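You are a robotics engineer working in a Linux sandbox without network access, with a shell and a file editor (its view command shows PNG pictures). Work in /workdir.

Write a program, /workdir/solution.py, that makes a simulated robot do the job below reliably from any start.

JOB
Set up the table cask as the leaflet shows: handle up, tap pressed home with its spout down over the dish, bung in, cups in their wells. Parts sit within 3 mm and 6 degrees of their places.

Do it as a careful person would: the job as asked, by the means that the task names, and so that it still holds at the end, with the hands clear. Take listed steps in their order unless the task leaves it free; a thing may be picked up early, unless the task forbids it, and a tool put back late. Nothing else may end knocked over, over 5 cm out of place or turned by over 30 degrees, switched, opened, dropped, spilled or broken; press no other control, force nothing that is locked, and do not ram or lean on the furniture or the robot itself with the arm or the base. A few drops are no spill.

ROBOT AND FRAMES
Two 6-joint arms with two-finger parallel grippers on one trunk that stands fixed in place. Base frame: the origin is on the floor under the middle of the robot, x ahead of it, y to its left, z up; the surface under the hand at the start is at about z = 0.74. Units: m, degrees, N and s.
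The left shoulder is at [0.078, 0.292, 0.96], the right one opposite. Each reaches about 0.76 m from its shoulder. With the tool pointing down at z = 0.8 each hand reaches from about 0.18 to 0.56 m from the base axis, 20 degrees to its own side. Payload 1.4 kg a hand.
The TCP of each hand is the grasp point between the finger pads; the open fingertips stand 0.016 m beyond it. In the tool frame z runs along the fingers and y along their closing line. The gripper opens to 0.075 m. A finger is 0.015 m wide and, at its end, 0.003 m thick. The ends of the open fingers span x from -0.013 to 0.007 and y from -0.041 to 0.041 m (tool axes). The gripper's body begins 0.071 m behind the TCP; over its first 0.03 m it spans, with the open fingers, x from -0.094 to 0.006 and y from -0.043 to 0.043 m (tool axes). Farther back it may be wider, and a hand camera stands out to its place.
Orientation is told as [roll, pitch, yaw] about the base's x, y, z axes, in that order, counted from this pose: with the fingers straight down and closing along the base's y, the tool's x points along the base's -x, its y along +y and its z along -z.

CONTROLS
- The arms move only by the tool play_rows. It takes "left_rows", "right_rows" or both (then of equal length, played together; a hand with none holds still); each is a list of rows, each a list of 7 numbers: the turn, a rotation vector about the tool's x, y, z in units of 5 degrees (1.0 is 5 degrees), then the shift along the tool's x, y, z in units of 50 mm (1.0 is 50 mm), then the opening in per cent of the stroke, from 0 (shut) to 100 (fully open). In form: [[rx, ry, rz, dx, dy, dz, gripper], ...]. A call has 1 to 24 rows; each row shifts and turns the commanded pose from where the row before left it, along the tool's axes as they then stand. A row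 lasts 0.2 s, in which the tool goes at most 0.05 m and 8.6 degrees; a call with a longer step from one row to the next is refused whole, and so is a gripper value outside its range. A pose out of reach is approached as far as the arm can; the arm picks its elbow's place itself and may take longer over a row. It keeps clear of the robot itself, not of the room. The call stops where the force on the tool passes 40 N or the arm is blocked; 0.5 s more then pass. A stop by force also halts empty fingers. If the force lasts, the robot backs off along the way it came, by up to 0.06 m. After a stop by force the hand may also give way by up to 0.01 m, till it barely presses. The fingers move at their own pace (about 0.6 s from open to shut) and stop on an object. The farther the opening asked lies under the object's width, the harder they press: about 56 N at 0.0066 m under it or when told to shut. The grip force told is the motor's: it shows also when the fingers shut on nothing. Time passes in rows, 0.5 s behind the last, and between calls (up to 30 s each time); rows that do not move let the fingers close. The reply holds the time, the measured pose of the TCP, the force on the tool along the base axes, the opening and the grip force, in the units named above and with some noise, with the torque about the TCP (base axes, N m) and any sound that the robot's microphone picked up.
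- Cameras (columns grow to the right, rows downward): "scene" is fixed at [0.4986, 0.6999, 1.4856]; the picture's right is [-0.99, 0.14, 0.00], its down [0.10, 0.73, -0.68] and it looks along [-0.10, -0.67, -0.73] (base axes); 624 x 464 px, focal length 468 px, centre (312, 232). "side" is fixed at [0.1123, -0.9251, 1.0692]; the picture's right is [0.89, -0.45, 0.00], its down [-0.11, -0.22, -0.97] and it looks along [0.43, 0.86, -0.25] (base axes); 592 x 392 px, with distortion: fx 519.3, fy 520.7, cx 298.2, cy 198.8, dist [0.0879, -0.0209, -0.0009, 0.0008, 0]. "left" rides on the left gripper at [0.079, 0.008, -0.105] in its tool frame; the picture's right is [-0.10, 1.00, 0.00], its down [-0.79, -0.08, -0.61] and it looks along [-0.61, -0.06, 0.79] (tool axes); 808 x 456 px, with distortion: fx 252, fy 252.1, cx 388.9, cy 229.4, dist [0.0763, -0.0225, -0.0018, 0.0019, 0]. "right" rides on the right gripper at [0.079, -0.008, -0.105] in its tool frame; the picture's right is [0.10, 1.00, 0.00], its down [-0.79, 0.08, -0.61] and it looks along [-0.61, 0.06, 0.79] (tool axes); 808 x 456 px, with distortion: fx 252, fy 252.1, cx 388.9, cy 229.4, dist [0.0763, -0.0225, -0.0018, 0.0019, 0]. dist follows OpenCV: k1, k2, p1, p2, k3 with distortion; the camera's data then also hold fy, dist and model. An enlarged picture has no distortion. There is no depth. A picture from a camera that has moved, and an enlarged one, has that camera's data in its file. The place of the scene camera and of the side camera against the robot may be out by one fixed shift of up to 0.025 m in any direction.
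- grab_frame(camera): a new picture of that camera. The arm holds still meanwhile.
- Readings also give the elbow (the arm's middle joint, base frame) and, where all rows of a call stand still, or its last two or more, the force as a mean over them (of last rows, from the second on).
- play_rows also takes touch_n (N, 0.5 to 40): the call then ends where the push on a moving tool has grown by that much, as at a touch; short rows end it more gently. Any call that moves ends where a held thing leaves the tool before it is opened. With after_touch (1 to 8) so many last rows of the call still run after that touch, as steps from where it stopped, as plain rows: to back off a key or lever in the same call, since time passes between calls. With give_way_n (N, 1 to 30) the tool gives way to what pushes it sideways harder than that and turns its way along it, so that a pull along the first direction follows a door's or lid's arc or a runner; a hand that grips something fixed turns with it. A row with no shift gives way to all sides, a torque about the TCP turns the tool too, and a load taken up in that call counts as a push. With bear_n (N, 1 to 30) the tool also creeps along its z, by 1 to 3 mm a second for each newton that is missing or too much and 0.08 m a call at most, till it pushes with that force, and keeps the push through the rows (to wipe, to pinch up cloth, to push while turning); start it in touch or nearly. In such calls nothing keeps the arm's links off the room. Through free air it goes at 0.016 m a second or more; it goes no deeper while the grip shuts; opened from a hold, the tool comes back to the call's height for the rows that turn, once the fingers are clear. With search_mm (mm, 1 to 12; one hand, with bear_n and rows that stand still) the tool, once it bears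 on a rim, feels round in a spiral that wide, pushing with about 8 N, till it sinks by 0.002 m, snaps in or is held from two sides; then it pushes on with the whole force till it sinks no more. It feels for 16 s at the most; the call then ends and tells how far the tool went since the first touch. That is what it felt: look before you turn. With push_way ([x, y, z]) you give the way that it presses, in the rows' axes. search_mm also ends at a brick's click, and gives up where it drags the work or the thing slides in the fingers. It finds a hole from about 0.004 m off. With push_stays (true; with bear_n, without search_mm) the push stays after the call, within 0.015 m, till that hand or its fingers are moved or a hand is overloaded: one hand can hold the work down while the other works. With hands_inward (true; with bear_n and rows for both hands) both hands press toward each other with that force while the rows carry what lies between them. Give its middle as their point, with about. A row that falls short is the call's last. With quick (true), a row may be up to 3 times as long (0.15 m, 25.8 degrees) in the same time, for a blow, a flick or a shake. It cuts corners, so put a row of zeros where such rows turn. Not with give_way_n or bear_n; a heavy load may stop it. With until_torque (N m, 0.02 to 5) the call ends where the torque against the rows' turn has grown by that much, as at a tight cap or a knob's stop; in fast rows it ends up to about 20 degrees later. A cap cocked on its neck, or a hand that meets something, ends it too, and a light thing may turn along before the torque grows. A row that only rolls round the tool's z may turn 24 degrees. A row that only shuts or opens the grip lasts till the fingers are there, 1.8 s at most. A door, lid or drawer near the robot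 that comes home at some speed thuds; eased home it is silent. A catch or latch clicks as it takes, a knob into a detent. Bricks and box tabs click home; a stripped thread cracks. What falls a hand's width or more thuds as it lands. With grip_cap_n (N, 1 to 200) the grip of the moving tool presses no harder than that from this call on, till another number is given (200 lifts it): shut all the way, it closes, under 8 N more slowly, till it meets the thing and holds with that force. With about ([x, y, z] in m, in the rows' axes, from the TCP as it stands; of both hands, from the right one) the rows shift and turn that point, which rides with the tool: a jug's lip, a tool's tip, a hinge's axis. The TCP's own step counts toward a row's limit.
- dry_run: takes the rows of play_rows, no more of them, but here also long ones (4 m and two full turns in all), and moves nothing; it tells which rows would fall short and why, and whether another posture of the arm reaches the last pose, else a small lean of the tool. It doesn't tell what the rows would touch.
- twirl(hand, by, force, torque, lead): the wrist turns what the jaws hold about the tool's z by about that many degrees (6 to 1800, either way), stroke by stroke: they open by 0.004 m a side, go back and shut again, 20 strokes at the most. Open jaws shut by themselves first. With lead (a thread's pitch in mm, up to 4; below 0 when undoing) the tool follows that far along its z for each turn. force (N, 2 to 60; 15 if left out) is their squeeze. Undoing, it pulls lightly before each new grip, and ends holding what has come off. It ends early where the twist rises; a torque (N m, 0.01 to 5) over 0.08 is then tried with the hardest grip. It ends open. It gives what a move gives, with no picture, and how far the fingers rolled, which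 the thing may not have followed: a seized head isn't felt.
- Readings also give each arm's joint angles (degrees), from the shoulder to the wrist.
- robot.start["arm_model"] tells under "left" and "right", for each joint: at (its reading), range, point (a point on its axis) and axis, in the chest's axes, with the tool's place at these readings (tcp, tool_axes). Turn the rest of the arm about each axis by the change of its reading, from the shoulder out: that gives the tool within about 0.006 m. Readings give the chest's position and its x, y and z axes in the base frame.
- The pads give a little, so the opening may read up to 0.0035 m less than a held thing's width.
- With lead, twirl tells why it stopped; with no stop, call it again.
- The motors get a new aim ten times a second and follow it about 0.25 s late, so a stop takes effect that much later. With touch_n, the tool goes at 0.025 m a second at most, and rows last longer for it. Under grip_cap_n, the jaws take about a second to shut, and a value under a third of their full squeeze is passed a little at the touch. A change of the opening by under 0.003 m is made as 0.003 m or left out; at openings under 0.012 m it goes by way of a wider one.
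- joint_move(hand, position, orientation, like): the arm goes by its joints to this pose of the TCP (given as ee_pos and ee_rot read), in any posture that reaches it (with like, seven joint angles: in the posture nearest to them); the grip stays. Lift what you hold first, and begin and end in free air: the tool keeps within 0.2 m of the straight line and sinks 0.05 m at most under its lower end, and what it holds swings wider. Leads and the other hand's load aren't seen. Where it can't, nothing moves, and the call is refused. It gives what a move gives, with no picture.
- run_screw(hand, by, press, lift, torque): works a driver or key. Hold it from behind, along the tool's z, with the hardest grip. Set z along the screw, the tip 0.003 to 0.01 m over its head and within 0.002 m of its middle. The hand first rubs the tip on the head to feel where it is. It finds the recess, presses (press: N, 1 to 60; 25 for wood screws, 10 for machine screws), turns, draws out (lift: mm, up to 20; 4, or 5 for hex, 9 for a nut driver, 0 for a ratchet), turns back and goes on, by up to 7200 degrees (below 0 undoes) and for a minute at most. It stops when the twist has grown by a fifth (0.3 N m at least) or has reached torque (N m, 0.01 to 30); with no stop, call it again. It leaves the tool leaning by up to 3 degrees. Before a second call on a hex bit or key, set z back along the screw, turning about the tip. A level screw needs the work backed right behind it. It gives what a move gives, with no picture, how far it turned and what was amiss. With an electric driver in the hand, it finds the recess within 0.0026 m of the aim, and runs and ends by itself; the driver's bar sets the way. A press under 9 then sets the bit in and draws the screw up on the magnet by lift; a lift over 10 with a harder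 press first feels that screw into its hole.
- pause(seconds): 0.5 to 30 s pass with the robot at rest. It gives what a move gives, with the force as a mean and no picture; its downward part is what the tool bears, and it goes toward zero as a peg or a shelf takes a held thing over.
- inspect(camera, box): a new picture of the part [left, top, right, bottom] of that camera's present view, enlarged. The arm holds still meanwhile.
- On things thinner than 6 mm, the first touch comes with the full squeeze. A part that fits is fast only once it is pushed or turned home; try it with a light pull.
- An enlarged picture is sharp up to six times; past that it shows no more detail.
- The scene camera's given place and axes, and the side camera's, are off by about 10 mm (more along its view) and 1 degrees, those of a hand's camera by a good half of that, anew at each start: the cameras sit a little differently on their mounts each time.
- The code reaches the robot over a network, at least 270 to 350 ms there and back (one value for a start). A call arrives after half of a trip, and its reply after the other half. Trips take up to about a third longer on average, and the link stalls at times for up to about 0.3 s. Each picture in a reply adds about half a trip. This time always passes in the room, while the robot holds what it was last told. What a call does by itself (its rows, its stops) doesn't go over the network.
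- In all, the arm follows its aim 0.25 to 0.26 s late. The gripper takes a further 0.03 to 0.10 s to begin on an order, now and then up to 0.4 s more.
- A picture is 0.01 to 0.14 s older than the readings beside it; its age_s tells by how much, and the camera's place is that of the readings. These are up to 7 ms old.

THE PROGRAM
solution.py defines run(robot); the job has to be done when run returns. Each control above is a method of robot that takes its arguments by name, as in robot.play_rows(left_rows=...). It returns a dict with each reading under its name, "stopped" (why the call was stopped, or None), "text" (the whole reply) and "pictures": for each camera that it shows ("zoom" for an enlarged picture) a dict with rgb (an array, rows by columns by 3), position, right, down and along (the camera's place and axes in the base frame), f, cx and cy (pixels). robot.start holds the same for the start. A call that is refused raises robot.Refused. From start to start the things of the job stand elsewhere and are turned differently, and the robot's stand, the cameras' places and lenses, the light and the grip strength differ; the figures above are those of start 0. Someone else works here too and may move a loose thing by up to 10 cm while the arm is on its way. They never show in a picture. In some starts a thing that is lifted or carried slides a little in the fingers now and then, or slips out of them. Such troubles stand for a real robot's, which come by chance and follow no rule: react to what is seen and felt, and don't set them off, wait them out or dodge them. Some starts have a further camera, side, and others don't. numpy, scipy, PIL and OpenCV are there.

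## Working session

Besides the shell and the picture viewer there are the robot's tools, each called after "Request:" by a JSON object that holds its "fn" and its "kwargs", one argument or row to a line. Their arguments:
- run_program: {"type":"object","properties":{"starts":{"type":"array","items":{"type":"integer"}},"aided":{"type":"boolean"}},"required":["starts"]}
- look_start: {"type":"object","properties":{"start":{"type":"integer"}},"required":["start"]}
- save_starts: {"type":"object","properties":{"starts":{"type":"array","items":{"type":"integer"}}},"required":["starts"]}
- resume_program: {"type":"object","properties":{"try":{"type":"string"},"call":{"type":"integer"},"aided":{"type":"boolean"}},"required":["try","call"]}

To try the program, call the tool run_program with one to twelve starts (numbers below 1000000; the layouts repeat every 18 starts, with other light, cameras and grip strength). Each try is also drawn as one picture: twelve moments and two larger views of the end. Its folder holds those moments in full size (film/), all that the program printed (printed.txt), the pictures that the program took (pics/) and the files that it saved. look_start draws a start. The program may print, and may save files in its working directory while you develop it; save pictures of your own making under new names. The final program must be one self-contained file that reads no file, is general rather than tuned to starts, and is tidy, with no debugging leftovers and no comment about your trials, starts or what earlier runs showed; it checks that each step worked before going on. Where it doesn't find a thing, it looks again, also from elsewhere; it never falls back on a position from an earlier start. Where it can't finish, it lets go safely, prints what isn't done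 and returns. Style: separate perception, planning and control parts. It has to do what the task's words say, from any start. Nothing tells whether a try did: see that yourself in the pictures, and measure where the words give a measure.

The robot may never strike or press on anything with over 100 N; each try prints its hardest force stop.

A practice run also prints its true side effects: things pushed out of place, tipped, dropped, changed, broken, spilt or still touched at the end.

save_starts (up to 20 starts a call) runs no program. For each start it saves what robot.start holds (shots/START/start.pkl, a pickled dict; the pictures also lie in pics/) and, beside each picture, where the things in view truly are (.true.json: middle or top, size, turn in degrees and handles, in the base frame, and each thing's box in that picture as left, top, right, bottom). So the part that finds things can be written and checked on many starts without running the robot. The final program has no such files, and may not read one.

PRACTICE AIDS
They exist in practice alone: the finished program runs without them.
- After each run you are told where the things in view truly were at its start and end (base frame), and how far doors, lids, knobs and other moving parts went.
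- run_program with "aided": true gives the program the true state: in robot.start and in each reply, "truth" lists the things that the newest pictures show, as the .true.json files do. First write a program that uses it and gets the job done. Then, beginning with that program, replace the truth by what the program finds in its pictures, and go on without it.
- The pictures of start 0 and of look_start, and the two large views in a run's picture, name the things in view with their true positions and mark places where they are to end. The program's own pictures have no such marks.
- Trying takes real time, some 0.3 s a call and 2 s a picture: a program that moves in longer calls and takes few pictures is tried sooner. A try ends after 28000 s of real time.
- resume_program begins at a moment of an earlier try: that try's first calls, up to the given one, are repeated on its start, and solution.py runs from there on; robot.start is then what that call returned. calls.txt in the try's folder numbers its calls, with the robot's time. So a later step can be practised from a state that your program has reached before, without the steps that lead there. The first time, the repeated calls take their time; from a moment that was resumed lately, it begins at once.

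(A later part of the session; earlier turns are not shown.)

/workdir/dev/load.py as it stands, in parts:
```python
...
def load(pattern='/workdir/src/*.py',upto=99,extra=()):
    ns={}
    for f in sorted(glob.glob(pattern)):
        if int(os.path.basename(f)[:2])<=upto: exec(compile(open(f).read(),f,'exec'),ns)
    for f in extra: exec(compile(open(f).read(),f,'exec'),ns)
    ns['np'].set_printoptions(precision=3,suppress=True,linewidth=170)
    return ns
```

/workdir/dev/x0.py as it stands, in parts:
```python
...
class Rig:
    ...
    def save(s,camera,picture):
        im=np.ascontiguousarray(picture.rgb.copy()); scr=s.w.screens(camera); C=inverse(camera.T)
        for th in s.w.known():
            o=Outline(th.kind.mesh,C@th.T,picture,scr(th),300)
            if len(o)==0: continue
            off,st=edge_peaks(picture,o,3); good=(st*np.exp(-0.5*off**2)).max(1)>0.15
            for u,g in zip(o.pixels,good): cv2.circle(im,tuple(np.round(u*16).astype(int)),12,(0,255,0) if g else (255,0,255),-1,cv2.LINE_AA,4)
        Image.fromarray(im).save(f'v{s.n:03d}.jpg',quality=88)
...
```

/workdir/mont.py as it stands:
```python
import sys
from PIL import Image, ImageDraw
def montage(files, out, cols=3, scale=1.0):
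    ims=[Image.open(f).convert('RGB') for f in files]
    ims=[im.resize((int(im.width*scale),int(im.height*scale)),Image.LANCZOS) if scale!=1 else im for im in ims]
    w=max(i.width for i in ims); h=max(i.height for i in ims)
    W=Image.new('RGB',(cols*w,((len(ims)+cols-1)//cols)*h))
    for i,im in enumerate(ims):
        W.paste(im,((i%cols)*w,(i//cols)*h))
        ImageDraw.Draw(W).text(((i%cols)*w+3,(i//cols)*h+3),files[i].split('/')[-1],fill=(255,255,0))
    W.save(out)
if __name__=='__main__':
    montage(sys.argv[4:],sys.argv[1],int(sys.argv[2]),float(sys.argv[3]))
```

```bash
cd /workdir; cat > /tmp/an.py <<'E'
import pickle,numpy as np,collections
np.set_printoptions(precision=2,suppress=True,linewidth=190)
import sys; sys.path.insert(0,'dev')
D=np.pi/180
for s in (8,9):
    o=pickle.load(open(f'runs/013_start{s}/fine.pkl','rb'))
    print('start',s)
    for j in range(6):
        rows=[(o[i]['tag'][2],(o[i]['q']-o[i-1]['q'])[j]/D,np.abs(np.delete(o[i]['q']-o[i-1]['q'],j)).max()/D) for i in range(len(o)) if o[i]['tag'][0]=='pulse' and o[i]['tag'][1]==j]
        r=np.array(rows); print('J',j+1,'+',r[0::2,1],' -',r[1::2,1],'other',r[:,2].max().round(2))
    g=collections.defaultdict(list)
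    for r in o:
        if r['tag'][0]=='dither': g[r['h'],r['tag']].append((r['aim']-r['q'])/D)
    for k,v in g.items(): print(k,'mean',np.mean(v,0),'sd',np.std(v,0))
E
python /tmp/an.py
```

```text
start 8
J 1 + [ 0.05 -0.01 -0.    0.02 -0.    0.1   0.19  0.25  0.08]  - [ 0.06 -0.08  0.07  0.   -0.15  0.06  0.16 -0.06 -0.11] other 0.13
J 2 + [ 0.03 -0.04 -0.02  0.05 -0.03  0.01  0.34 -0.04  0.59]  - [-0.06 -0.   -0.06  0.06 -0.25 -0.   -0.75 -0.87 -0.79] other 0.17
J 3 + [ 0.12  0.03  0.    0.   -0.14 -0.12  0.18  0.43  0.01]  - [ 0.05 -0.1  -0.01  0.    0.02 -0.09 -0.09 -0.16 -1.33] other 0.11
J 4 + [ 0.33 -0.08 -0.03  0.27  0.22  0.43  0.56  0.64  0.78]  - [-0.    0.05 -0.01  0.01 -0.02  0.01 -0.13 -0.32 -0.27] other 0.23
J 5 + [-0.    0.03  0.03 -0.01  0.01  0.1   0.09  0.1   0.1 ]  - [-0.02 -0.03 -0.1  -0.12  0.   -0.11 -0.19 -0.5  -0.47] other 0.13
J 6 + [ 0.01 -0.    0.    0.    0.    0.1   0.1   0.1   0.3 ]  - [ 0.    0.    0.   -0.   -0.1  -0.1  -0.11 -0.2  -0.3 ] other 0.12
('left', ('dither', 1, 2, 10, 0.3)) mean [-0.05 -0.12 -0.37  0.08  0.   -0.06] sd [0.11 0.24 0.19 0.15 0.05 0.11]
('left', ('dither', 1.3, 1, 20, 0.3)) mean [-0.18 -0.11 -0.29  0.01 -0.04 -0.17] sd [0.11 0.29 0.25 0.19 0.17 0.12]
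('left', ('dither', 1, 1, 20, 0.4)) mean [-0.08 -0.44 -0.05 -0.06  0.05 -0.09] sd [0.13 0.25 0.17 0.2  0.19 0.21]
('left', ('dither', 1.0, 1, 8, 0.4)) mean [-0.16 -0.09 -0.29 -0.14  0.   -0.01] sd [0.09 0.46 0.42 0.31 0.21 0.24]
('left', ('dither', 0.8, 2, 8, 0.3)) mean [-0.15 -0.18 -0.41 -0.05  0.1  -0.11] sd [0.04 0.19 0.2  0.12 0.06 0.07]
('right', ('dither', 1, 2, 10, 0.3)) mean [ 0.03 -0.1  -0.35  0.1  -0.01  0.05] sd [0.09 0.15 0.28 0.15 0.06 0.06]
('right', ('dither', 1.3, 1, 20, 0.3)) mean [-0.23 -0.41 -0.13 -0.26 -0.08 -0.11] sd [0.14 0.23 0.16 0.25 0.14 0.1 ]
('right', ('dither', 1, 1, 20, 0.4)) mean [-0.29 -0.21 -0.26 -0.14  0.01 -0.08] sd [0.16 0.3  0.25 0.3  0.17 0.14]
('right', ('dither', 1.0, 1, 8, 0.4)) mean [-0.23 -0.13 -0.2  -0.16 -0.18 -0.08] sd [0.17 0.38 0.27 0.31 0.17 0.19]
('right', ('dither', 0.8, 2, 8, 0.3)) mean [-0.27 -0.18 -0.13 -0.11 -0.04 -0.13] sd [0.06 0.13 0.24 0.16 0.05 0.09]
start 9
J 1 + [-0.    0.03 -0.    0.02 -0.05 -0.06  0.03  0.   -0.01]  - [-0.02  0.03  0.06  0.02 -0.05  0.05  0.02 -0.03 -0.11] other 0.72
J 2 + [0.01 0.02 0.03 0.16 0.16 0.49 0.36 0.52 1.34]  - [-0.04 -0.   -0.02 -0.01  0.    0.01 -0.08 -0.17 -0.48] other 0.48
J 3 + [-0.92 -0.68 -0.01 -0.01 -0.24  0.15 -1.    0.53 -1.13]  - [-0.51 -0.85 -0.55 -0.12 -0.82  0.04 -0.8  -1.2  -0.21] other 0.45
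J 4 + [0.41 0.17 0.21 0.6  0.51 0.78 0.75 0.63 1.15]  - [ 0.01  0.02  0.29  0.31  0.17 -0.07  0.05 -0.11 -0.05] other 2.45
J 5 + [ 0.08  0.07  0.01  0.   -0.01  0.01  0.09  0.12  0.4 ]  - [-0.09 -0.08 -0.1   0.   -0.21 -0.2  -0.31 -0.49 -0.42] other 2.67
J 6 + [-0.    0.   -0.   -0.01  0.    0.1   0.2   0.3   0.3 ]  - [-0.01 -0.    0.01  0.01 -0.1  -0.   -0.09 -0.31 -0.39] other 2.36
('left', ('dither', 1, 2, 10, 0.3)) mean [ 0.05 -0.34  0.15 -0.19  0.1   0.02] sd [0.05 0.15 0.18 0.13 0.03 0.08]
('left', ('dither', 1.3, 1, 20, 0.3)) mean [ 0.   -0.53  0.26 -0.26  0.01 -0.05] sd [0.11 0.28 0.31 0.17 0.12 0.14]
('left', ('dither', 1, 1, 20, 0.4)) mean [ 0.05 -0.76  0.6  -0.47  0.07 -0.02] sd [0.14 0.22 0.18 0.16 0.13 0.18]
('left', ('dither', 1.0, 1, 8, 0.4)) mean [-0.01 -0.84  0.87 -0.6  -0.05  0.02] sd [0.17 0.4  0.24 0.22 0.2  0.25]
('left', ('dither', 0.8, 2, 8, 0.3)) mean [ 0.11 -0.42  0.27 -0.27  0.16  0.01] sd [0.09 0.12 0.31 0.21 0.07 0.06]
('right', ('dither', 1, 2, 10, 0.3)) mean [ 0.11 -0.17 -0.12 -0.02  0.2   0.08] sd [0.08 0.1  0.14 0.09 0.06 0.08]
('right', ('dither', 1.3, 1, 20, 0.3)) mean [-0.   -0.3  -0.23  0.    0.13  0.02] sd [0.12 0.21 0.2  0.17 0.26 0.21]
('right', ('dither', 1, 1, 20, 0.4)) mean [-0.13 -0.29 -0.11 -0.01  0.04 -0.08] sd [0.11 0.36 0.33 0.33 0.27 0.18]
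('right', ('dither', 1.0, 1, 8, 0.4)) mean [-0.11 -0.24 -0.19  0.06 -0.02 -0.03] sd [0.1  0.41 0.3  0.3  0.28 0.26]
('right', ('dither', 0.8, 2, 8, 0.3)) mean [-0.13 -0.05 -0.44  0.16  0.03 -0.07] sd [0.06 0.13 0.2  0.12 0.14 0.1 ]
```

```bash
cd /workdir; ls runs; ls runs/011*/ | head -80; cat runs/011*/printed.txt | head -70
```

```text
002_start5
003_start5
004_start0
004_start12
004_start4
005_start10
005_start13
005_start3
006_start12
007_start1
007_start13
007_start17
007_start9
008_start13
009_start9
010_start2
011_start2
011_start8
012_start15
012_start4
012_start8
012_start9
013_start8
013_start9
runs/011_start2/:
calls.txt
film
film.png
pics
printed.txt
solution.py
v001.jpg
v002.jpg
v003.jpg
v004.jpg
v005.jpg
v006.jpg
v007.jpg
v008.jpg
v009.jpg
v010.jpg
v011.jpg
v012.jpg
v013.jpg
v014.jpg
v015.jpg
v016.jpg
v017.jpg

runs/011_start8/:
calls.txt
film
film.png
pics
printed.txt
solution.py
v001.jpg
v002.jpg
v003.jpg
v004.jpg
v005.jpg
v006.jpg
v007.jpg
v008.jpg
v009.jpg
v010.jpg
v011.jpg
v012.jpg
v013.jpg
v014.jpg
v015.jpg
v016.jpg
v017.jpg
v018.jpg
v019.jpg
v020.jpg
v021.jpg
v022.jpg
v023.jpg
v024.jpg
v025.jpg
v026.jpg
v027.jpg
v028.jpg
v029.jpg
v030.jpg
v031.jpg
v032.jpg
v033.jpg
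v034.jpg
v035.jpg
v036.jpg
v037.jpg
v038.jpg
v039.jpg
v040.jpg
v041.jpg
v042.jpg
v043.jpg
v044.jpg
v045.jpg
v046.jpg
v047.jpg
v048.jpg
chose (0.7075337316051818, 0.8994082840236687)
mount left True
mount right True
Traceback (most recent call last):
  File "solution.py", line 1862, in run
    m=P.next_move(th,pl.T@seat); print(th.kind.name,m.limb.name,m.final,m.cost,m.width)
                                                    ^^^^^^
AttributeError: 'NoneType' object has no attribute 'limb'
chose (0.596876533329593, 0.9101123595505618)
mount left True
mount right True
saddle left True 6.124092906099157 0.012
width 0.0119 in hand vs plan [-1.9 -0.1 -0.8 -0.  -0.1 -0. ]
skew -5.471952702862238e-15 contact [-31.121   0.     41.12 ]
20 width 0.0117 20.8 in hand vs plan [-2.  -0.1 -0.7  0.  -0.1 -0. ]
200 width 0.0114 52.8 in hand vs plan [-2.1 -0.1 -0.7  0.  -0.1 -0.1]
30 arrived [-0.3 -2.6 36.9 -0.4 -0.1 -0.1] sd [1.517 1.196 0.968]
33 seen [-5.4 -1.6 36.7 -0.7 -0.1 -0.3] sd [0.098 0.141 0.123]
33 hover [-6.   2.6 11.7  0.5  1.5  0. ] sd [0.711 0.86  0.422]
36 seen [-7.   5.3 12.   0.5  1.7  0.2] sd [0.085 0.131 0.107]
36 settle [ 4.5 -5.3 19.  -0.5 -1.  -0.3] sd [0.751 0.898 0.491]
36 settle [ 7.2 -1.9 18.9 -0.5 -1.   0.1] sd [0.863 1.021 0.547]
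36 settle [ 5.9 -1.5 17.9 -0.4 -0.8  0.1] sd [0.898 1.05  0.579]
36 settle [ 5.2 -1.3 18.3 -0.4 -0.8  0.1] sd [0.918 1.062 0.615]
39 seen [ 5.1  2.1 17.5 -0.4 -0.7  0.3] sd [0.083 0.13  0.108]
39 down [-1.4 -3.5 14.1 -0.1 -0.4 -0. ] sd [0.618 0.752 0.414]
39 down [-2.7 -3.8  7.7 -1.  -0.  -0.5] sd [0.781 0.95  0.499]
42 seen [ 0.6 -3.7  9.7 -1.2 -0.5 -0.3] sd [0.079 0.126 0.102]
t: 143.5
left_ee_pos: [0.5715, -0.0166, 0.7979]
le None ['chest position: [-0.0002, 0.0, 0.9599]', 'chest axes: [[1.0, 0.0, 0.0003], [0.0, 1.0, -0.0001], [-0.0003, 0.0001, 1.0]]']
42 search [ 0.3 -8.   5.  -8.3  1.8 -1.6] sd [0.604 0.633 0.527]
45 seen [ 0.1 -8.7  7.1 -7.5  2.6 -1.1] sd [0.097 0.139 0.121]
48 released [-0.2 -8.4  6.9 -7.4 -0.2 -0.9] sd [0.097 0.14  0.12 ]
Traceback (most recent call last):
  File "solution.py", line 1862, in run
    m=P.next_move(th,pl.T@seat); print(th.kind.name,m.limb.name,m.final,m.cost,m.width)
                                                    ^^^^^^
AttributeError: 'NoneType' object has no attribute 'limb'
```

```bash
cd /workdir; ls runs/011_start8/pics | sed -n 25,52p | tr '\n' ' '; P=runs/011_start8/pics; python mont.py /tmp/m.png 2 1 $(ls $P/*.png | sed -n 32,37p)
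```

```text
012_zoom.json 012_zoom.png 019_zoom.json 019_zoom.png 020_zoom.json 020_zoom.png 021_zoom.json 021_zoom.png 022_zoom.json 022_zoom.png 023_zoom.json 023_zoom.png 024_zoom.json 024_zoom.png 025_zoom.json 025_zoom.png 026_zoom.json 026_zoom.png 027_zoom.json 027_zoom.png 029_zoom.json 029_zoom.png 030_zoom.json 030_zoom.png 031_zoom.json 031_zoom.png 032_zoom.json 032_zoom.png 
```

View /tmp/m.png

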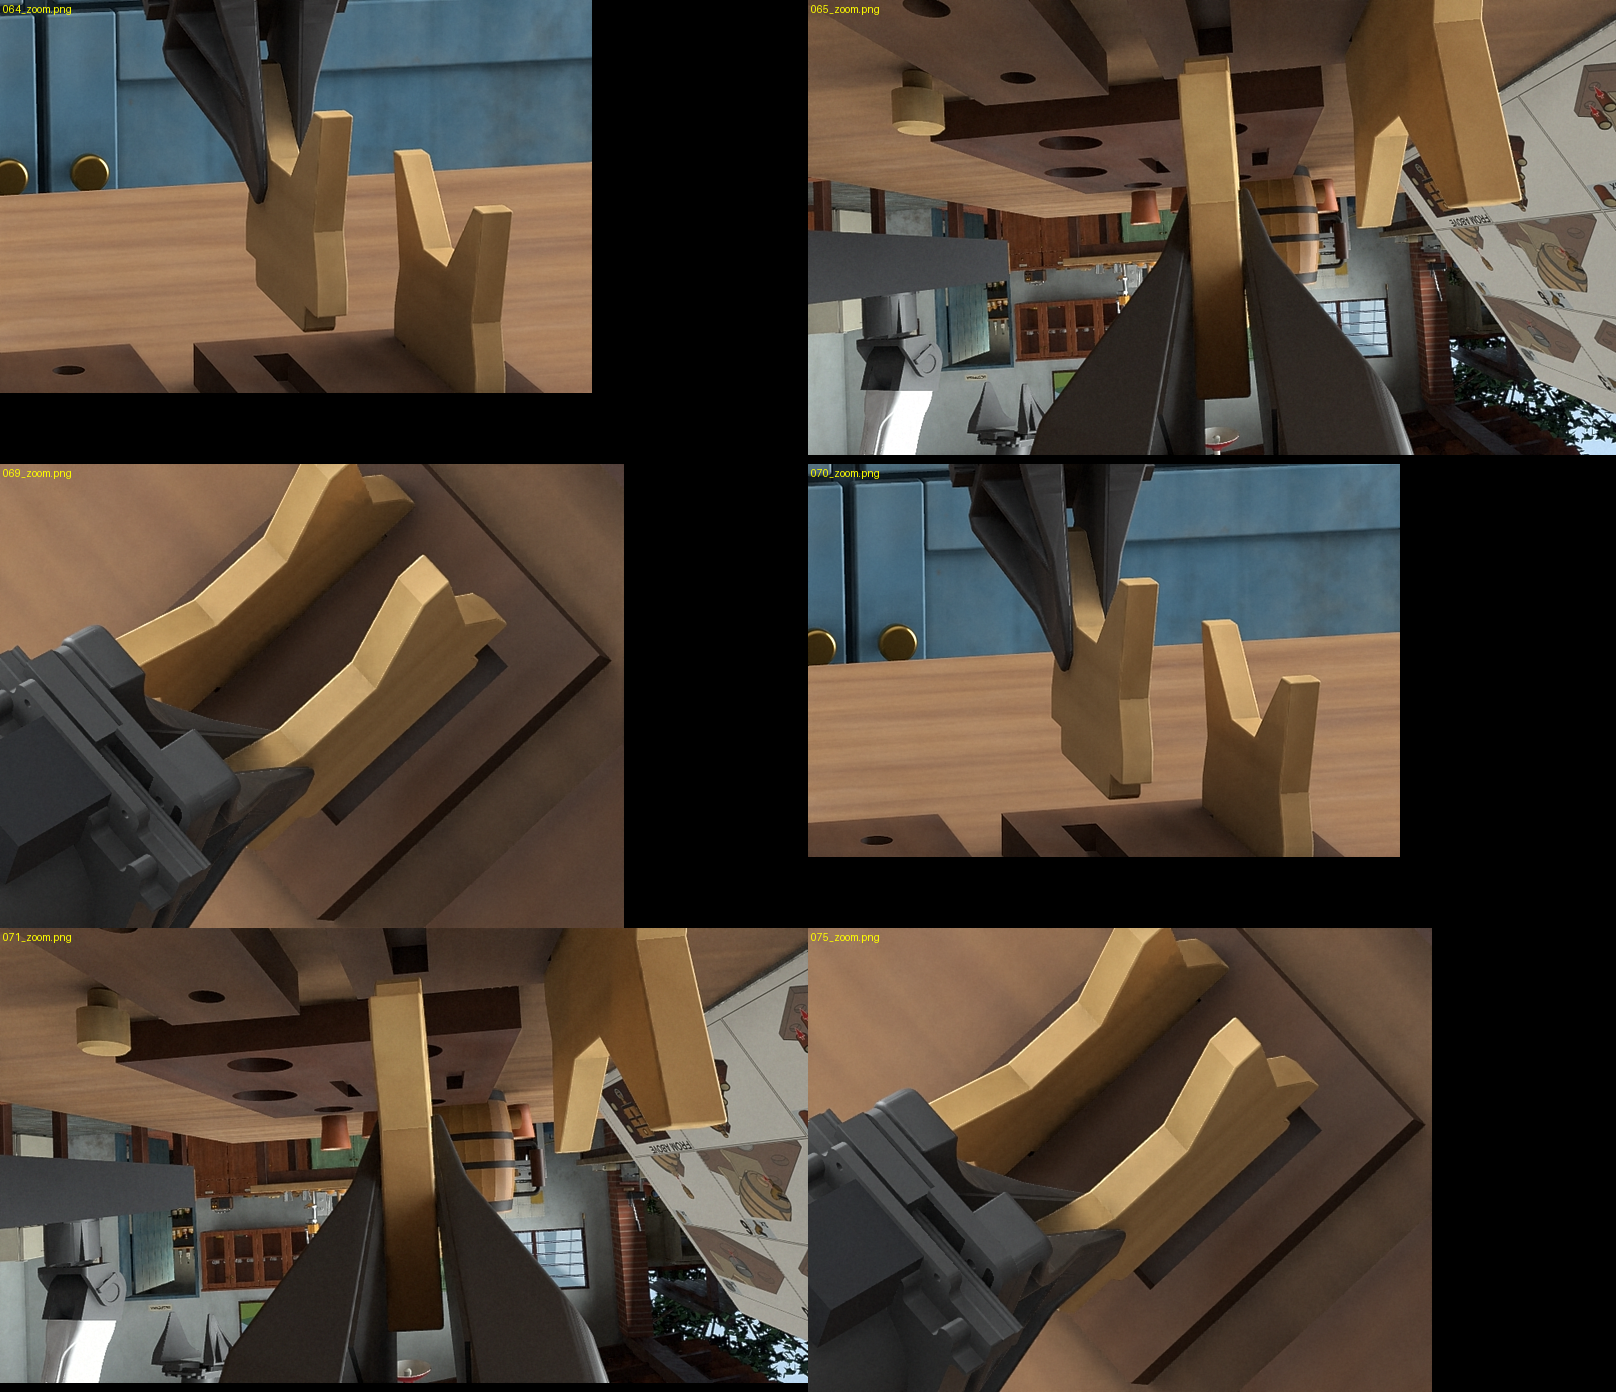

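```bash
cd /workdir; python - <<'E'
from PIL import Image
P='runs/011_start8/pics/'
a=Image.open(P+'064_zoom.png').crop((235,240,365,345)).resize((1040,840),Image.BICUBIC)
b=Image.open(P+'070_zoom.png').crop((235,240,365,345)).resize((1040,840),Image.BICUBIC)
im=Image.new('RGB',(2080,840)); im.paste(a,(0,0)); im.paste(b,(1040,0)); im.resize((1560,630)).save('/tmp/m.png')
E
```

```text
(no output)
```

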